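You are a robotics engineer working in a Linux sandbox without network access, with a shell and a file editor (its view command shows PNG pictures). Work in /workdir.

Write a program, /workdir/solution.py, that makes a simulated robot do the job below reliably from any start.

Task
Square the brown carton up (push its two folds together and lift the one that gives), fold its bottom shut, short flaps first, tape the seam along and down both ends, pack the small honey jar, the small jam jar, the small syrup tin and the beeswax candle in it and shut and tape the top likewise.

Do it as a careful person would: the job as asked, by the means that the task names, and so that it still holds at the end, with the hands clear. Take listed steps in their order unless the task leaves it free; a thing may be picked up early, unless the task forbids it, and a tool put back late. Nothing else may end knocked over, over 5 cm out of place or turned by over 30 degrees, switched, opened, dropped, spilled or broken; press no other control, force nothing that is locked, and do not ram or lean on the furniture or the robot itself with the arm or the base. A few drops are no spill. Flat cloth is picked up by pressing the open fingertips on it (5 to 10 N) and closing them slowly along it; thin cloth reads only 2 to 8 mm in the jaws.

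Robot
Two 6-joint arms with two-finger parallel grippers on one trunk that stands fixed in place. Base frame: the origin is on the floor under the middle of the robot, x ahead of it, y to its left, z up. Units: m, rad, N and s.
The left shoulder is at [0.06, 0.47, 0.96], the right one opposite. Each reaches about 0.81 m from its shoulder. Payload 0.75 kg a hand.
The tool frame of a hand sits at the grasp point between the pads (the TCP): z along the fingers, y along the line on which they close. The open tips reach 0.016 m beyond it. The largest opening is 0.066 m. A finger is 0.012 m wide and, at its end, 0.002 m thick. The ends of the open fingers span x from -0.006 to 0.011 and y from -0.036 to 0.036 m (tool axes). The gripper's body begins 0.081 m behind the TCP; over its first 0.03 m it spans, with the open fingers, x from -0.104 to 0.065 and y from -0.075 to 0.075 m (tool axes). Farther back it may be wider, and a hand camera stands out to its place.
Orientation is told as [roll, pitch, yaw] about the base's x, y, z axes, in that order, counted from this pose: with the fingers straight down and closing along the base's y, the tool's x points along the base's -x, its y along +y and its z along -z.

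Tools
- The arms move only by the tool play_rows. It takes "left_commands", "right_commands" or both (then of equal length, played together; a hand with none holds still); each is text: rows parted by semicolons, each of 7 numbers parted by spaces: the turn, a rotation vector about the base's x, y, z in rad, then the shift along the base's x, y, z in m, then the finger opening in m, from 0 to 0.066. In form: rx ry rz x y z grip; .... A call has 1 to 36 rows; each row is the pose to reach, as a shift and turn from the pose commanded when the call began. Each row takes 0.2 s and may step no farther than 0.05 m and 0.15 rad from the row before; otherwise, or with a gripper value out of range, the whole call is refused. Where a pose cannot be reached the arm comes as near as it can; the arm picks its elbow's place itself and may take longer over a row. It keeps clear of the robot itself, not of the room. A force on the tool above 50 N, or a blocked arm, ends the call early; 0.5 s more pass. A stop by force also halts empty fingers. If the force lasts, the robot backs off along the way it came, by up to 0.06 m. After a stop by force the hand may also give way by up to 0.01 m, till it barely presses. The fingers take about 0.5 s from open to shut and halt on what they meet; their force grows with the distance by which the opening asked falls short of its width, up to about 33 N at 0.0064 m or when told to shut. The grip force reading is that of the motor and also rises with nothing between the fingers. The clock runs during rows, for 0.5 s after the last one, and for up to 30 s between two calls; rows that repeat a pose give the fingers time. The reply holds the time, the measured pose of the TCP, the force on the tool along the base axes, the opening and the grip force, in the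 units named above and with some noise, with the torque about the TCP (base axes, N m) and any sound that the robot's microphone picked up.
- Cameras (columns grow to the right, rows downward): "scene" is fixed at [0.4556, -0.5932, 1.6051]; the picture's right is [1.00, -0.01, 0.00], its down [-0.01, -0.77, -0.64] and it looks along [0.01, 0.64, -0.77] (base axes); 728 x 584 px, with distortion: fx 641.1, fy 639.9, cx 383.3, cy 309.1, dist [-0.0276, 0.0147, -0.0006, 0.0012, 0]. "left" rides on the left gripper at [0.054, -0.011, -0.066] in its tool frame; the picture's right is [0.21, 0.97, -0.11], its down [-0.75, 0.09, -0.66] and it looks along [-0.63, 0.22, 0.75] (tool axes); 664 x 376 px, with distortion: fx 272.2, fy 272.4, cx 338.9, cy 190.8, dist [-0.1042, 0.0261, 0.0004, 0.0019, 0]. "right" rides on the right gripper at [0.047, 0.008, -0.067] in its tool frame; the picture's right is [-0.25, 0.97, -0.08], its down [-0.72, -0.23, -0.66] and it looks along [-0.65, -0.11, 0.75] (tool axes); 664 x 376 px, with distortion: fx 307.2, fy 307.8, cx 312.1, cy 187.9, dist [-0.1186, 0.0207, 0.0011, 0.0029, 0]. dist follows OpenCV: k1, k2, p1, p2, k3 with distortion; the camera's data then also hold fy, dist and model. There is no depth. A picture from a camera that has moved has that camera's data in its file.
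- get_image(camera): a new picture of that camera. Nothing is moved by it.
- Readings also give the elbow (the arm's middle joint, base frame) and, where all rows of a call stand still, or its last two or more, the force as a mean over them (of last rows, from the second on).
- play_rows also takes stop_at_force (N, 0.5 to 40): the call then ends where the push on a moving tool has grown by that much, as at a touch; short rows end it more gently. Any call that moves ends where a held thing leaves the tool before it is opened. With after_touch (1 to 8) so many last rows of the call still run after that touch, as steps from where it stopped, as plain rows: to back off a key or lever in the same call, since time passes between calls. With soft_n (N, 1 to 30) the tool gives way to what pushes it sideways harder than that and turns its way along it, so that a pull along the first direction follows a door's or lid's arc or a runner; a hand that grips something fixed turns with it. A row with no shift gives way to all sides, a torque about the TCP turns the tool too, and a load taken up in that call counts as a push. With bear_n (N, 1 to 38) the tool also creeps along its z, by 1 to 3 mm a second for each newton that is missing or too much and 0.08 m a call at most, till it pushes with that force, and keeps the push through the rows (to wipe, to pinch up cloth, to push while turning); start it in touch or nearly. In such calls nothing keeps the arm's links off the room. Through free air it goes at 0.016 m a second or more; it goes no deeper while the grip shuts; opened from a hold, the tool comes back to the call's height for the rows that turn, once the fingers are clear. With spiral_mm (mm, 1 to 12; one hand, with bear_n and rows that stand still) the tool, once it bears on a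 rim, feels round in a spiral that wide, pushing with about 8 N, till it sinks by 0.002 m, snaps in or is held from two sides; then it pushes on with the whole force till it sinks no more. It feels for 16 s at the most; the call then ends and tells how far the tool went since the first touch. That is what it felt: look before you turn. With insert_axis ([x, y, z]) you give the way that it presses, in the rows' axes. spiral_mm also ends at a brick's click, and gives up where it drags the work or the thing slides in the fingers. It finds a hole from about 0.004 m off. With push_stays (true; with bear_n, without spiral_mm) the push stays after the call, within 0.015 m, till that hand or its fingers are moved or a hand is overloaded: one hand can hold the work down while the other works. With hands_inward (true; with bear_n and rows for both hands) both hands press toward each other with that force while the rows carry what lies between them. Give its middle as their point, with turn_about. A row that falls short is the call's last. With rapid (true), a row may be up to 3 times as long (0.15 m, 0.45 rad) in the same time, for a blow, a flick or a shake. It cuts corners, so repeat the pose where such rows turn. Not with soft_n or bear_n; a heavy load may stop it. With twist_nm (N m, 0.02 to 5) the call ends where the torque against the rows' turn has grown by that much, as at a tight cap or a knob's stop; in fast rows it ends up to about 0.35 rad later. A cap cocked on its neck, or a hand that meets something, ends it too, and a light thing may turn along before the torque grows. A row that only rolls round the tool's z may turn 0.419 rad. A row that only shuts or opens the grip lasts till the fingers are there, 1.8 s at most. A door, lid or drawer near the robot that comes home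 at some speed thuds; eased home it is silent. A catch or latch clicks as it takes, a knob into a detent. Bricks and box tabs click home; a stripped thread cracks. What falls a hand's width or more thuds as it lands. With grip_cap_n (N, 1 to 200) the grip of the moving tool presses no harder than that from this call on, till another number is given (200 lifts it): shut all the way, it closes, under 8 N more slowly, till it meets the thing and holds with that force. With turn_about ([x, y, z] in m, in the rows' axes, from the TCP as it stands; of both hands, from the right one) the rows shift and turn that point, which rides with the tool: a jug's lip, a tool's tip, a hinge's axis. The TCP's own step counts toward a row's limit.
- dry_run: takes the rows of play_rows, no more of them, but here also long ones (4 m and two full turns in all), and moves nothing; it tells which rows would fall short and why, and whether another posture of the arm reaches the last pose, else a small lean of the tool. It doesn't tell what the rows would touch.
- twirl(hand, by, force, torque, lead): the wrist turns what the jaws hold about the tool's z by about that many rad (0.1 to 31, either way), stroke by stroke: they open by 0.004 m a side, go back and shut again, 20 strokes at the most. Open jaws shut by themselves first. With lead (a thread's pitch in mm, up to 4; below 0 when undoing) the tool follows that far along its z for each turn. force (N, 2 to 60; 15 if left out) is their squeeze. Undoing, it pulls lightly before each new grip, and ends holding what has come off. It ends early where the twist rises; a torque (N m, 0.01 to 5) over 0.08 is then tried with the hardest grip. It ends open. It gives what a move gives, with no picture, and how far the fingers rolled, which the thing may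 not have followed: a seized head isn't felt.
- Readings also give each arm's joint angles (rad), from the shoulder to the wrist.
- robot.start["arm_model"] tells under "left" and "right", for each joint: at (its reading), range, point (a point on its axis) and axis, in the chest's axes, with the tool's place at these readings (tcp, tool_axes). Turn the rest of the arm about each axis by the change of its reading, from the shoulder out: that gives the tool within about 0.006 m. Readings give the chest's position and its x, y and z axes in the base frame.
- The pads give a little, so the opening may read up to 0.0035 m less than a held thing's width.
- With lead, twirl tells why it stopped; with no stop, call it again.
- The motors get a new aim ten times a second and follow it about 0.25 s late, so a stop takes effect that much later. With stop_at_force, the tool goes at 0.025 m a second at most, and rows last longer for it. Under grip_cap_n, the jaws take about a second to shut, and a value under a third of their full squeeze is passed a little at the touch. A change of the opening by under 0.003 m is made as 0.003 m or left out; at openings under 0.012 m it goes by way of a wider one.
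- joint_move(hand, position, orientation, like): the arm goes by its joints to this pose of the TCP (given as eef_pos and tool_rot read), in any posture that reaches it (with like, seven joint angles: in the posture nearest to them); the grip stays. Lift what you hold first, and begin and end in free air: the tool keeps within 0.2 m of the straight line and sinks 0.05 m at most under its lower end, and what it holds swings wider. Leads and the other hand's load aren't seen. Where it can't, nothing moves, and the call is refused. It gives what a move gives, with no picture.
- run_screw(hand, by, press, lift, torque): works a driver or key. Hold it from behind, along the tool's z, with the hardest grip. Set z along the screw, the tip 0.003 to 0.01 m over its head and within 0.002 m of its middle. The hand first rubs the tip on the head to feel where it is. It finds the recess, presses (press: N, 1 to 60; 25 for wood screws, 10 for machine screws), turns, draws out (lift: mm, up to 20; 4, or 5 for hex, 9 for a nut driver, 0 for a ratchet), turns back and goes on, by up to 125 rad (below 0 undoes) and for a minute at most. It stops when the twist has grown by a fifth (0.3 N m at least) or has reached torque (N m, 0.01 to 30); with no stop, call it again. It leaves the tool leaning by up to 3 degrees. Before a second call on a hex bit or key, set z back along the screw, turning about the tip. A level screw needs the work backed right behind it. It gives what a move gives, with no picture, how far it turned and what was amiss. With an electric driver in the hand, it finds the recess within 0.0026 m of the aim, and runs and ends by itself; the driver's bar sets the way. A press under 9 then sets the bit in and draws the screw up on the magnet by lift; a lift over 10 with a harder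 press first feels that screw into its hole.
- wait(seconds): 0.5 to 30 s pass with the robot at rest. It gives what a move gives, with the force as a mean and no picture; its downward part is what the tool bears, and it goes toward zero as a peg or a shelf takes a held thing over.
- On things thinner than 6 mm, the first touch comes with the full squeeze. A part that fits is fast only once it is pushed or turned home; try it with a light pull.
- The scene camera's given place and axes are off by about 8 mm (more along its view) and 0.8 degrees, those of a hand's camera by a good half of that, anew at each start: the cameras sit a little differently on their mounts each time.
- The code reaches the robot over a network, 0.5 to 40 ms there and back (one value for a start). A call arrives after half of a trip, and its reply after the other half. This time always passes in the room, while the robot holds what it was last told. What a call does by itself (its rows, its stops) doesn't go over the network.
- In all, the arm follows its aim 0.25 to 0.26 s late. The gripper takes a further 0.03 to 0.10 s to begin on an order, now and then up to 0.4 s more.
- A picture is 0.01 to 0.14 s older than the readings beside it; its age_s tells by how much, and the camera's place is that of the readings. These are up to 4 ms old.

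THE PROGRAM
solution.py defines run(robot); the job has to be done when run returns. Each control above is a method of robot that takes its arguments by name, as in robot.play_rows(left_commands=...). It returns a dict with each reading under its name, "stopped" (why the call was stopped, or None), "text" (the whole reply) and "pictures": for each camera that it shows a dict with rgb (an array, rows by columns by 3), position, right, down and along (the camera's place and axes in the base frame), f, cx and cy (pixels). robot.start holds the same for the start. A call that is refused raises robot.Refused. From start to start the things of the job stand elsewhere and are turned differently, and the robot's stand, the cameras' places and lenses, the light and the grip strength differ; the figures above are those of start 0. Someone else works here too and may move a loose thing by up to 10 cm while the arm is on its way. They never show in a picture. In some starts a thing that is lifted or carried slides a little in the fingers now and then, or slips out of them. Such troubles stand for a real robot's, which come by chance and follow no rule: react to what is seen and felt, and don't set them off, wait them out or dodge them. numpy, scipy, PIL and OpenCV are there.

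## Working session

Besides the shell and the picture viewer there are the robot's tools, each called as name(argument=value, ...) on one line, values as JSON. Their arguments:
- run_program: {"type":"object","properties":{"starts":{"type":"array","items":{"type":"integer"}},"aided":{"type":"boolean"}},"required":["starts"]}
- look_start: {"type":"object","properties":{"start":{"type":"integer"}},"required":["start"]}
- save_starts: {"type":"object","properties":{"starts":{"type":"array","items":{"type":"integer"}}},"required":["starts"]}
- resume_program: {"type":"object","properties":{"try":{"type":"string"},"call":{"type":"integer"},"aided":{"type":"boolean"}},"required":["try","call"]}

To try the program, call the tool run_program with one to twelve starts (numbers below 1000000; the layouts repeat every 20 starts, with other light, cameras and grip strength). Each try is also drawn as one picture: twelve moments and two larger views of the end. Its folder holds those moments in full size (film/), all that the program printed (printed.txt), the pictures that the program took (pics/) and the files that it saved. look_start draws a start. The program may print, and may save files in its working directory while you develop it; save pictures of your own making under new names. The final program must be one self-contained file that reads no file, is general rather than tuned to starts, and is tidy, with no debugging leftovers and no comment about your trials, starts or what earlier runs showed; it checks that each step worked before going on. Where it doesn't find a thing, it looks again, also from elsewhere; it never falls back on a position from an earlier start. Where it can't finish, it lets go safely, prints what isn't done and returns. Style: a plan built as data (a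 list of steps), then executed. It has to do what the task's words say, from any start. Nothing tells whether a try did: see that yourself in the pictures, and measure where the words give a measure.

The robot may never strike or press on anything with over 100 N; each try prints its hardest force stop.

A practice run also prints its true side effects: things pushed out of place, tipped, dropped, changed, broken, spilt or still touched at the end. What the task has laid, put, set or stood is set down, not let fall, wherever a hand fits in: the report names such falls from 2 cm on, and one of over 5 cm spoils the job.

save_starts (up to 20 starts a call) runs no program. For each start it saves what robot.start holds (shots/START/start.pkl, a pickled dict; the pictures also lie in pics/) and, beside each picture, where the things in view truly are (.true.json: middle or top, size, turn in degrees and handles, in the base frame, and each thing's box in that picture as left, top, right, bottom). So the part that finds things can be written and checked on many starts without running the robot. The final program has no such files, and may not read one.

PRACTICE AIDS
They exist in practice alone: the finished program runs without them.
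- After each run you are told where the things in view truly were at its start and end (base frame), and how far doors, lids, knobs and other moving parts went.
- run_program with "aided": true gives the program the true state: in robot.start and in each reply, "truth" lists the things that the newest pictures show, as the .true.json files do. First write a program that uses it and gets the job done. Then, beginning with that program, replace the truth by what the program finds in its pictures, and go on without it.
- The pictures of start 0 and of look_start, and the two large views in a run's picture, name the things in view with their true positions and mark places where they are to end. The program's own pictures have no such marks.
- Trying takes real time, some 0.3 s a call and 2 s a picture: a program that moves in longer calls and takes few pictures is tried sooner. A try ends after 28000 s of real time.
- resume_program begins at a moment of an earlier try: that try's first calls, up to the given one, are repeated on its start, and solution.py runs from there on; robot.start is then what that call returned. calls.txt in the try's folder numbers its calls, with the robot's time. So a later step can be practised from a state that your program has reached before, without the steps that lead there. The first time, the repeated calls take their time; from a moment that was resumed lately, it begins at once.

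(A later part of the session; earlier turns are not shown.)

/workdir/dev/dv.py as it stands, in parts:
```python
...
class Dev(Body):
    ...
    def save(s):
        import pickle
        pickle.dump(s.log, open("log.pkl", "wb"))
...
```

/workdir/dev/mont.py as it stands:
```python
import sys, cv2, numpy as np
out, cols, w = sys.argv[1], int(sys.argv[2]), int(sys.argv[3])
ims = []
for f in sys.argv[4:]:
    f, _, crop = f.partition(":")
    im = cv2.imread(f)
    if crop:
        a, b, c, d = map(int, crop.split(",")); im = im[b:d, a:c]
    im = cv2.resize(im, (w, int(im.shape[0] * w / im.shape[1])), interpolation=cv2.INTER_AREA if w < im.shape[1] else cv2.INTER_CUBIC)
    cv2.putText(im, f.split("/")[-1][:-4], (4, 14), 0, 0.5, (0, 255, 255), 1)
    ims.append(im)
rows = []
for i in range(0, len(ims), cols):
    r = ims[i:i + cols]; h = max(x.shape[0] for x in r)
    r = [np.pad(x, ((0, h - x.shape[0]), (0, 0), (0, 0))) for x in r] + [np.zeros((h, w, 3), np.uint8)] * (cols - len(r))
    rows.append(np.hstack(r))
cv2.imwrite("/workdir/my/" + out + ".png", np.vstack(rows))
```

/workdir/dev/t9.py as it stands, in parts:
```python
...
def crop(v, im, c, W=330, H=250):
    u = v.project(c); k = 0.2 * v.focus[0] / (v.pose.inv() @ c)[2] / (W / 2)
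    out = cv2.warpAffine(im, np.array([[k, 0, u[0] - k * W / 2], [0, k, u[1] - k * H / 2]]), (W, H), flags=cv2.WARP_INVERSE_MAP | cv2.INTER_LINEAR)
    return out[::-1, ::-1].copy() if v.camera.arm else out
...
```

View /workdir/my/a.png

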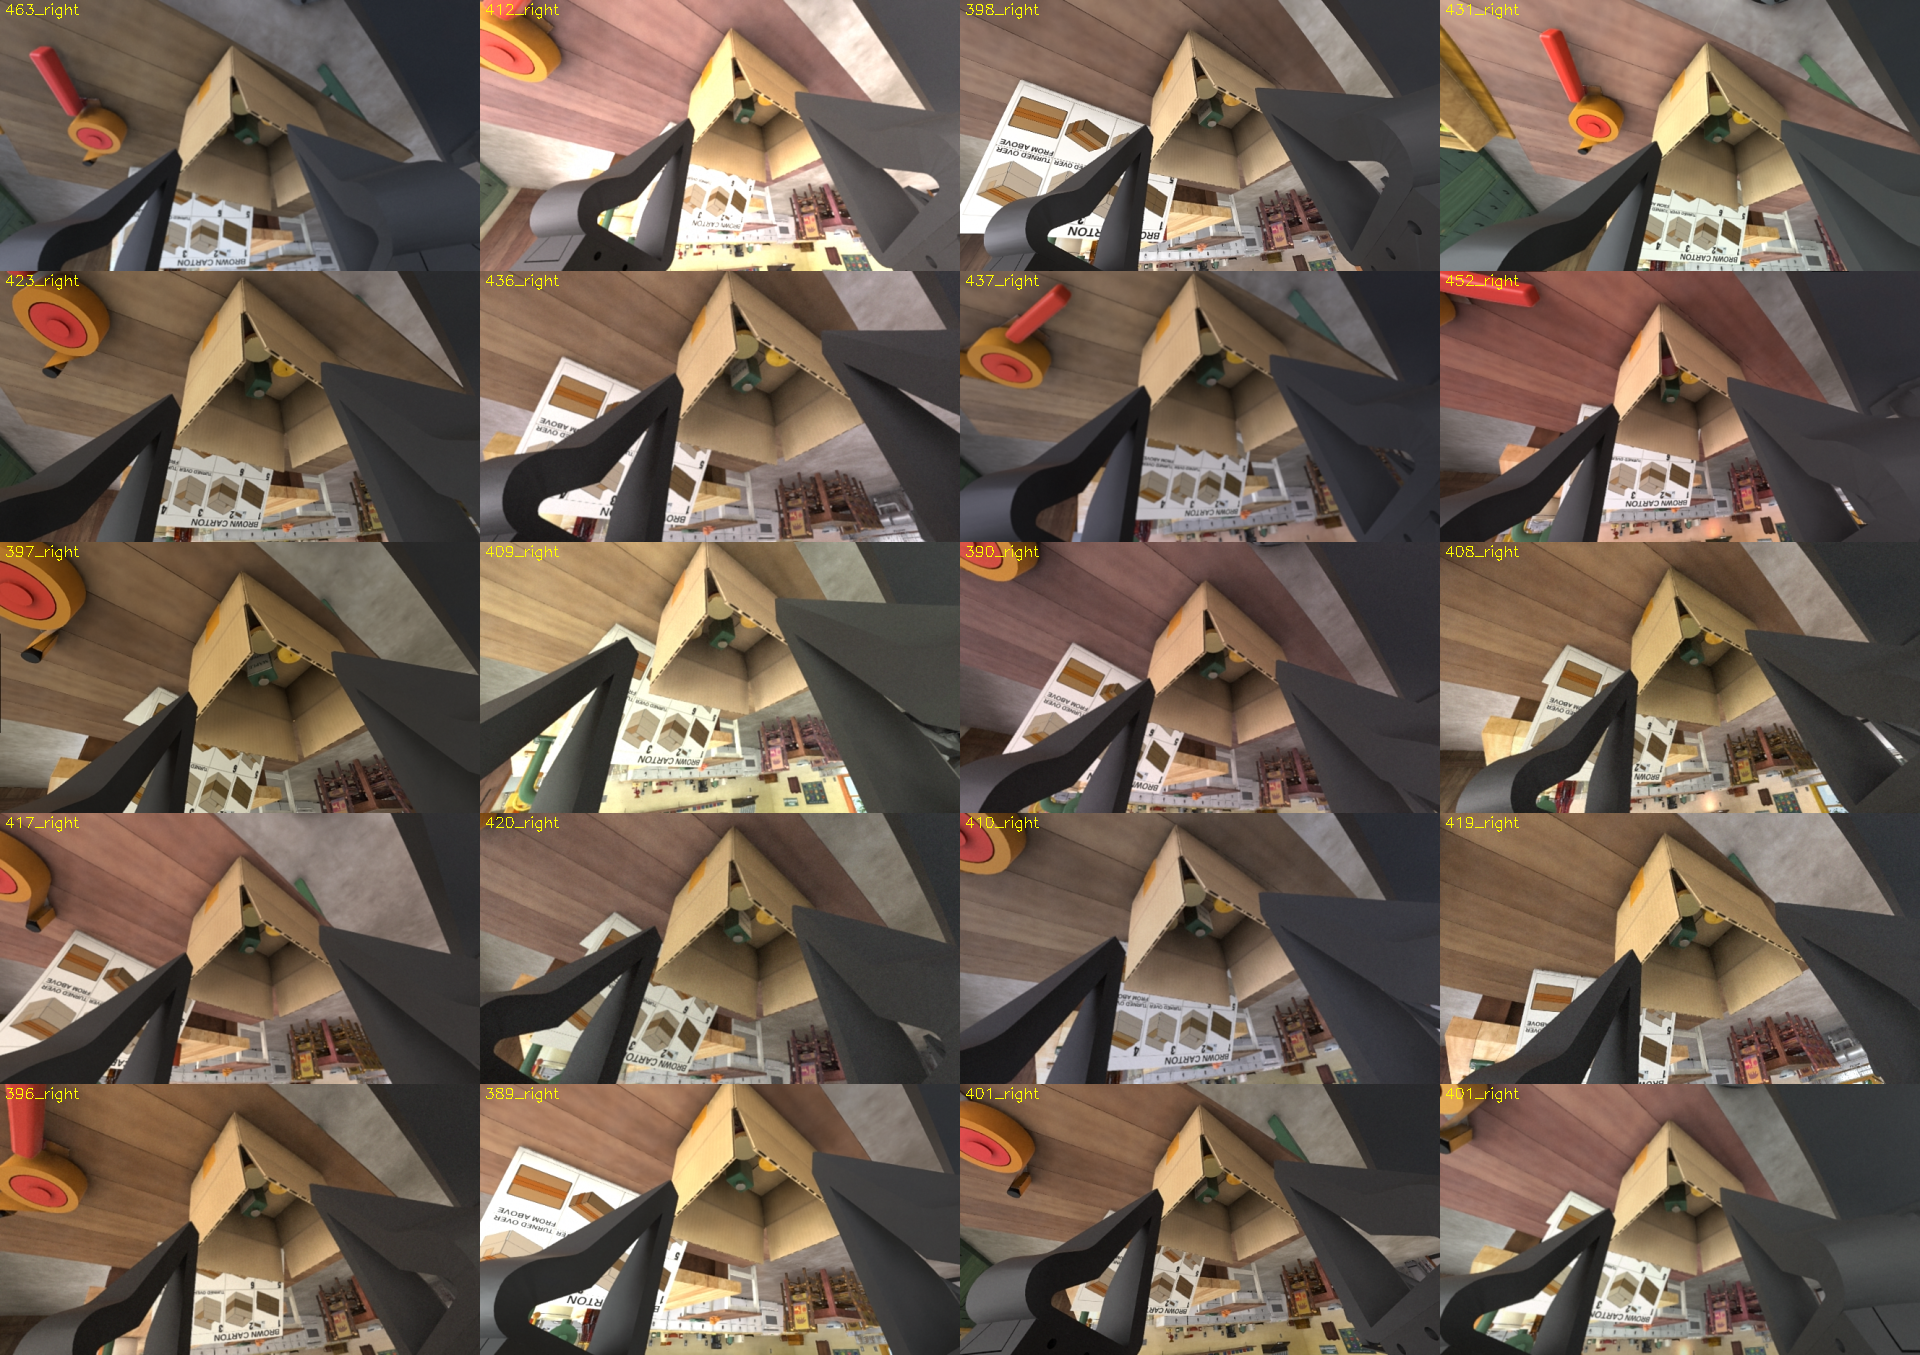

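```bash
cd /workdir/dev; F=$(python3 - <<'E'
import glob,os
for d in sorted(glob.glob('../runs/17[67]_start*')):
    fs=sorted(glob.glob(d+'/pics/*.png'))
    ns=[(int(os.path.basename(f)[:3]),os.path.basename(f)[4:-4],f) for f in fs]
    pick=None
    for i in range(len(ns)-4):
        k=[n[1] for n in ns[i:i+5]]
        if k==['left','right','scene','left','scene'] and 3<=ns[i+3][0]-ns[i+2][0]<=16: pick=(ns[i][2],ns[i+3][2])
    print(pick[1])
E
); python3 mont.py a 4 480 $F; ls ../runs/176_start1027/pics/*.png | xargs -n1 basename | tr '\n' ' ' | cut -c 900-; grep -h "" ../runs/17[67]_start*/printed.txt | sort | uniq -c
```

```text
3_scene.png 268_left.png 270_right.png 271_scene.png 273_left.png 274_scene.png 291_left.png 293_right.png 294_scene.png 302_left.png 304_right.png 305_scene.png 307_left.png 308_scene.png 316_scene.png 319_left.png 321_left.png 327_left.png 329_right.png 330_scene.png 332_left.png 333_scene.png 353_left.png 355_right.png 356_scene.png 364_left.png 366_right.png 367_scene.png 369_right.png 370_scene.png 387_left.png 390_right.png 391_scene.png 393_right.png 394_scene.png 422_scene.png 424_right.png 426_right.png 429_left.png 431_right.png 432_scene.png 434_right.png 435_scene.png 450_left.png 452_right.png 453_scene.png 457_left.png 458_scene.png 468_left.png 470_right.png 471_scene.png 493_left.png 495_right.png 496_scene.png 502_left.png 504_right.png 505_scene.png 508_right.png 509_scene.png 518_scene.png 521_right.png 523_right.png 525_right.png 527_right.png 529_right.png 531_right.png 534_left.png 536_right.png 537_scene.png 540_right.png 541_scene.png 549_left.png 550_scene.png 592_left.png 594_right.png 595_scene.png 
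      1 Could not fold the bottom's first short flap: the left flap stands at 53 degrees
      1 Could not pack the candle: something is under the candle
      1 Could not pack the jam jar: the move was stopped in row 17 (left hand): the held thing left the tool; the commanded pose is now the measured one
      1 Could not pack the syrup tin: the move was stopped in row 4 (left hand): the held thing left the tool; the commanded pose is now the measured one
      1 Could not square the carton up: a hand has missed its fold
      1 Could not square the carton up: the move was stopped in row 6 (left hand): the held thing left the tool; the commanded pose is now the measured one
      1 Could not square the carton up: the move was stopped in row 7 (left hand): the held thing left the tool; the commanded pose is now the measured one
      1 Could not tape the top: the move was stopped in row 6 (right hand): the held thing left the tool; the commanded pose is now the measured one
     20 The job is done.
```

View /workdir/my/a.png

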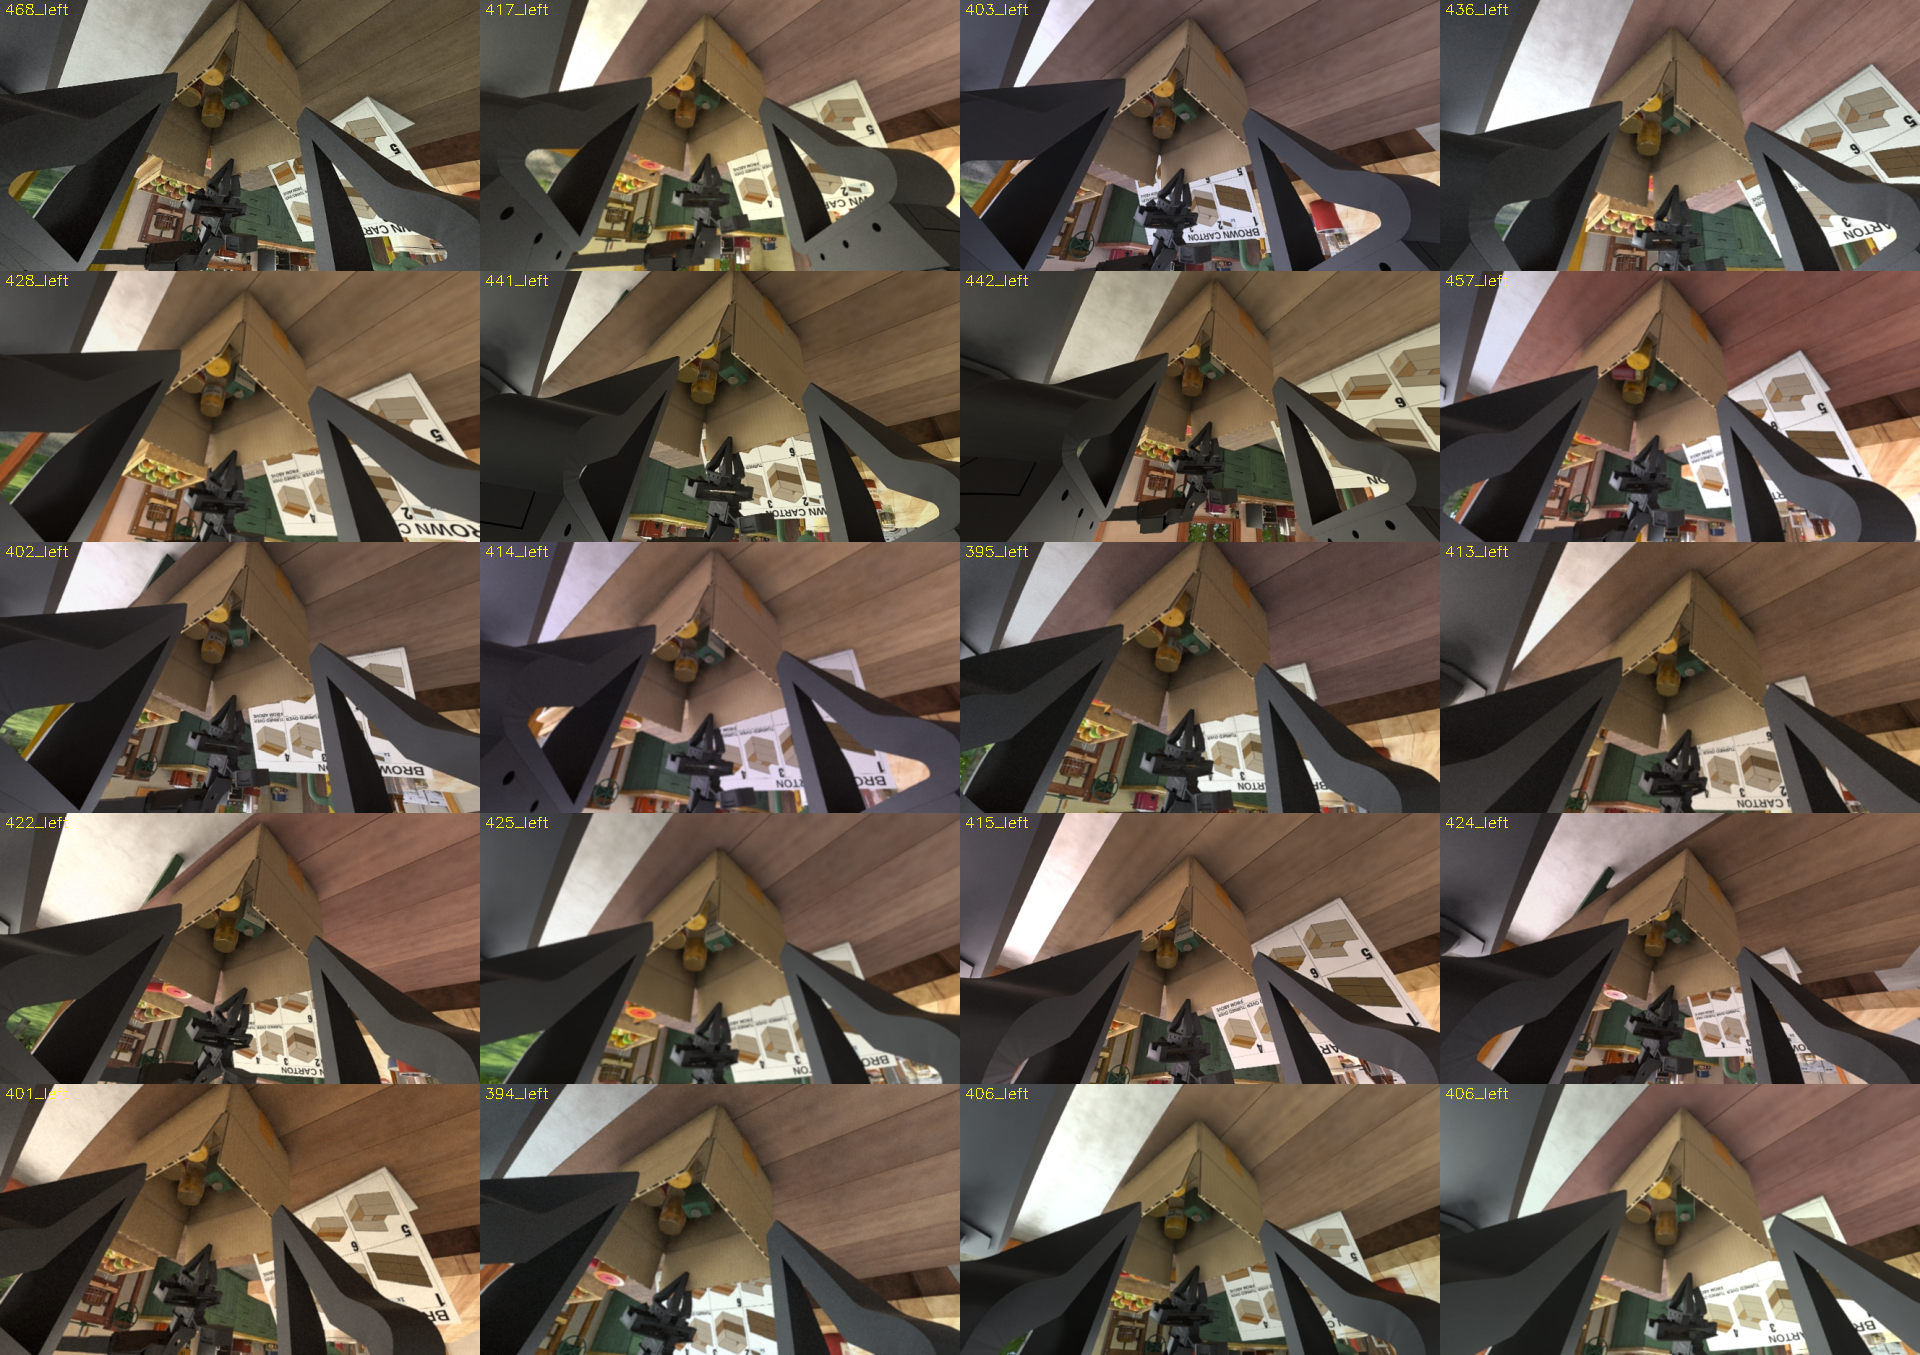

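```bash
cd /workdir/dev; python3 - <<'E'
from PIL import Image, ImageDraw
d='../runs/176_start1027/pics/'
fs=['307_left','319_left','321_left','332_left','353_left','355_right','387_left','390_right','429_left','431_right','450_left','457_left']
W=Image.new('RGB',(4*480,3*400))
for i,f in enumerate(fs):
    im=Image.open(d+f+'.png').convert('RGB').crop((182,20,482,270)).resize((480,400),Image.LANCZOS).point(lambda v:min(255,int(255*(v/255)**0.7)))
    ImageDraw.Draw(im).text((4,4),f,fill='yellow')
    W.paste(im,((i%4)*480,(i//4)*400))
W.save('../my/a.png')
E
sed -n 285,335p ../runs/176_start1027/calls.txt | cut -c1-220
```

```text
285 571.9 s joint_move
286 571.9 s get_image
287 573.5 s play_rows
288 573.5 s get_image
289 575.7 s play_rows
290 576.5 s play_rows
291 577.4 s play_rows
292 578.2 s joint_move
293 580.5 s play_rows
294 580.6 s get_image
295 583.3 s play_rows
296 583.4 s get_image
297 583.4 s get_image
298 588.4 s play_rows
299 588.5 s get_image
300 588.5 s get_image
301 589.6 s play_rows
302 590.3 s play_rows
303 593.6 s play_rows
304 594.8 s play_rows
305 596.4 s play_rows
306 599.3 s play_rows
307 604.2 s play_rows
308 606.1 s play_rows
309 606.9 s play_rows
310 607.6 s play_rows
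311 609.8 s play_rows
312 610.5 s play_rows
313 611.6 s play_rows
314 612.8 s play_rows
315 613.9 s play_rows
316 616.0 s play_rows
317 617.6 s play_rows
318 620.4 s play_rows
319 620.4 s get_image
320 623.0 s play_rows
321 623.0 s get_image
322 623.1 s get_image
323 628.1 s play_rows
324 631.3 s play_rows
325 632.0 s play_rows
326 633.4 s play_rows
327 637.4 s play_rows
328 638.7 s play_rows
329 641.9 s play_rows
330 642.0 s get_image
331 645.0 s play_rows
332 645.0 s get_image
333 645.1 s get_image
334 650.2 s play_rows
335 650.2 s get_image
```

View /workdir/my/a.png

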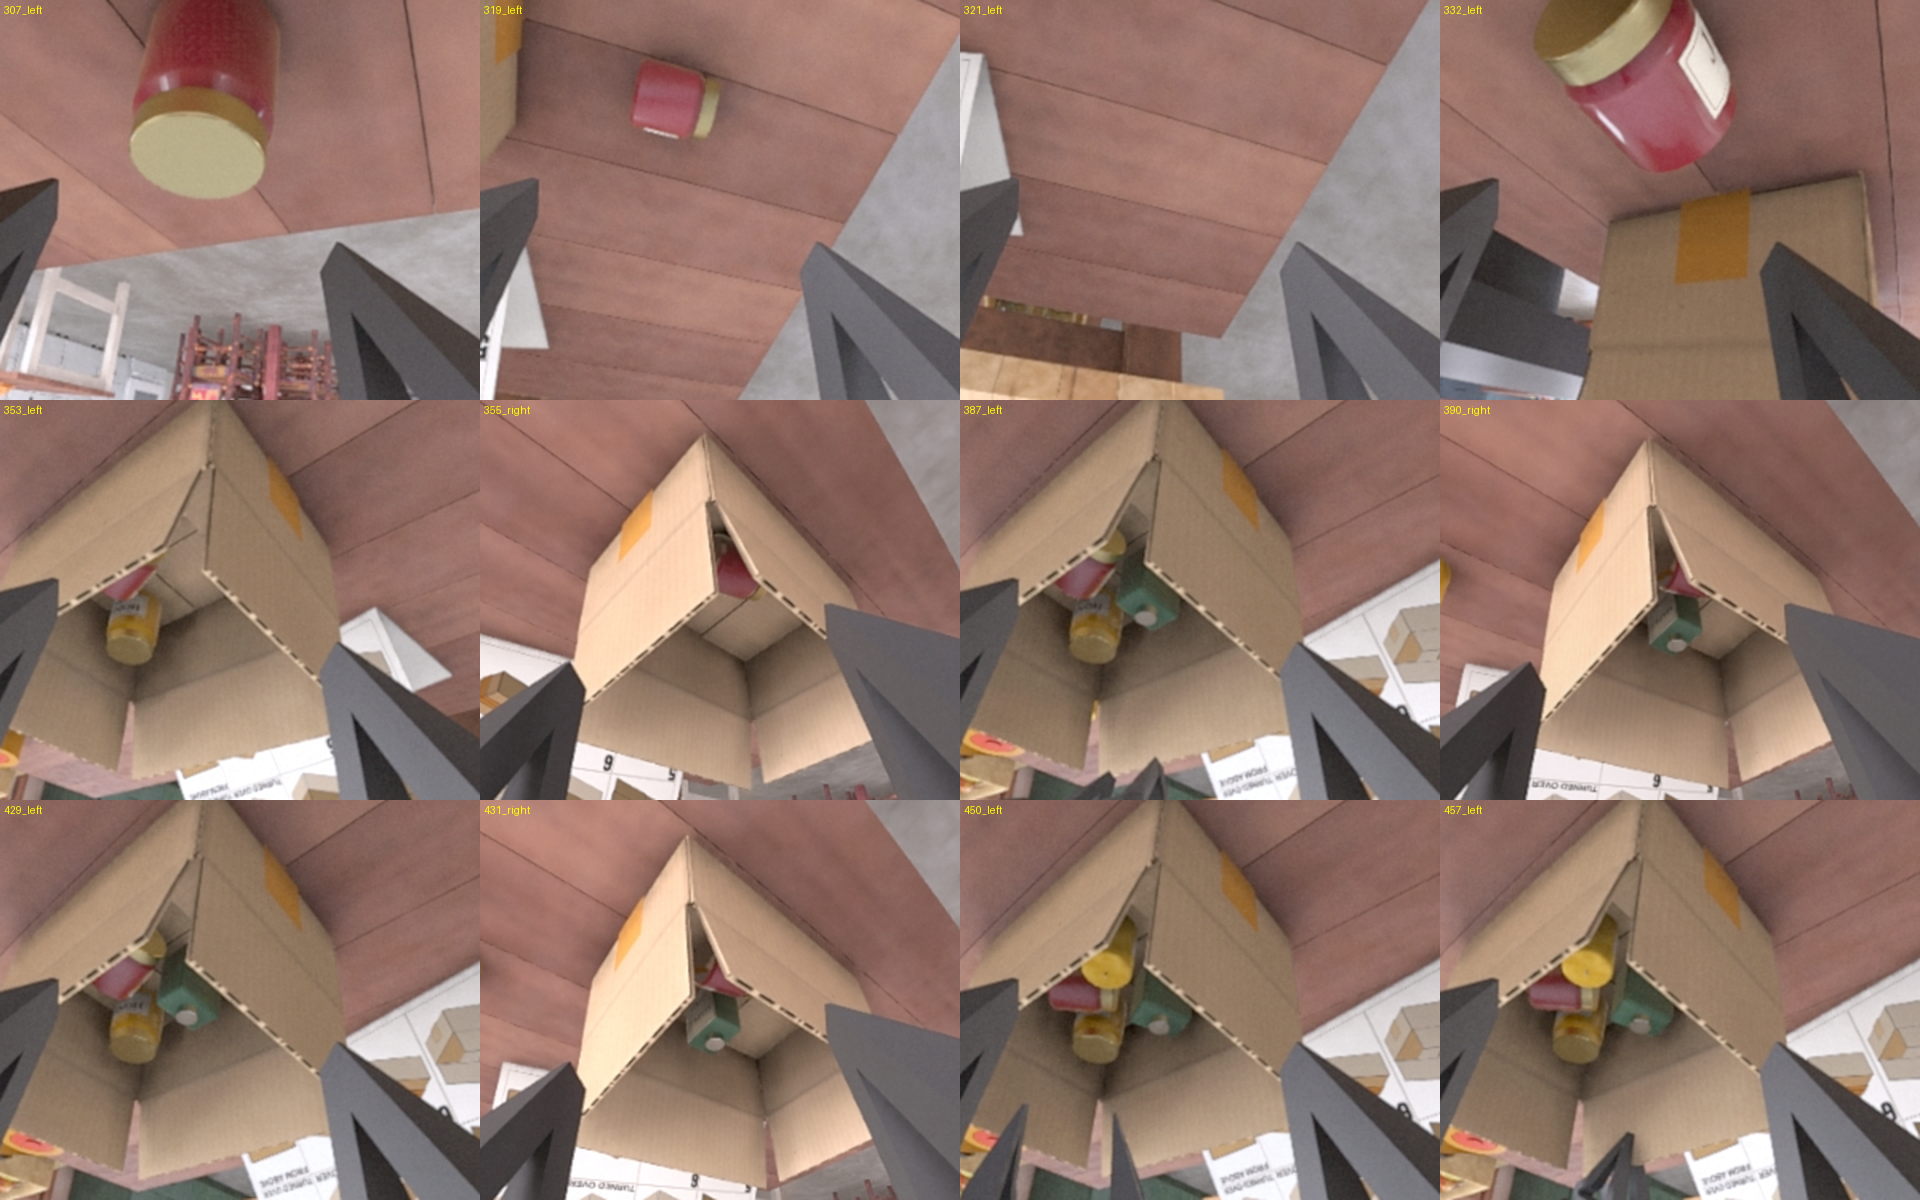

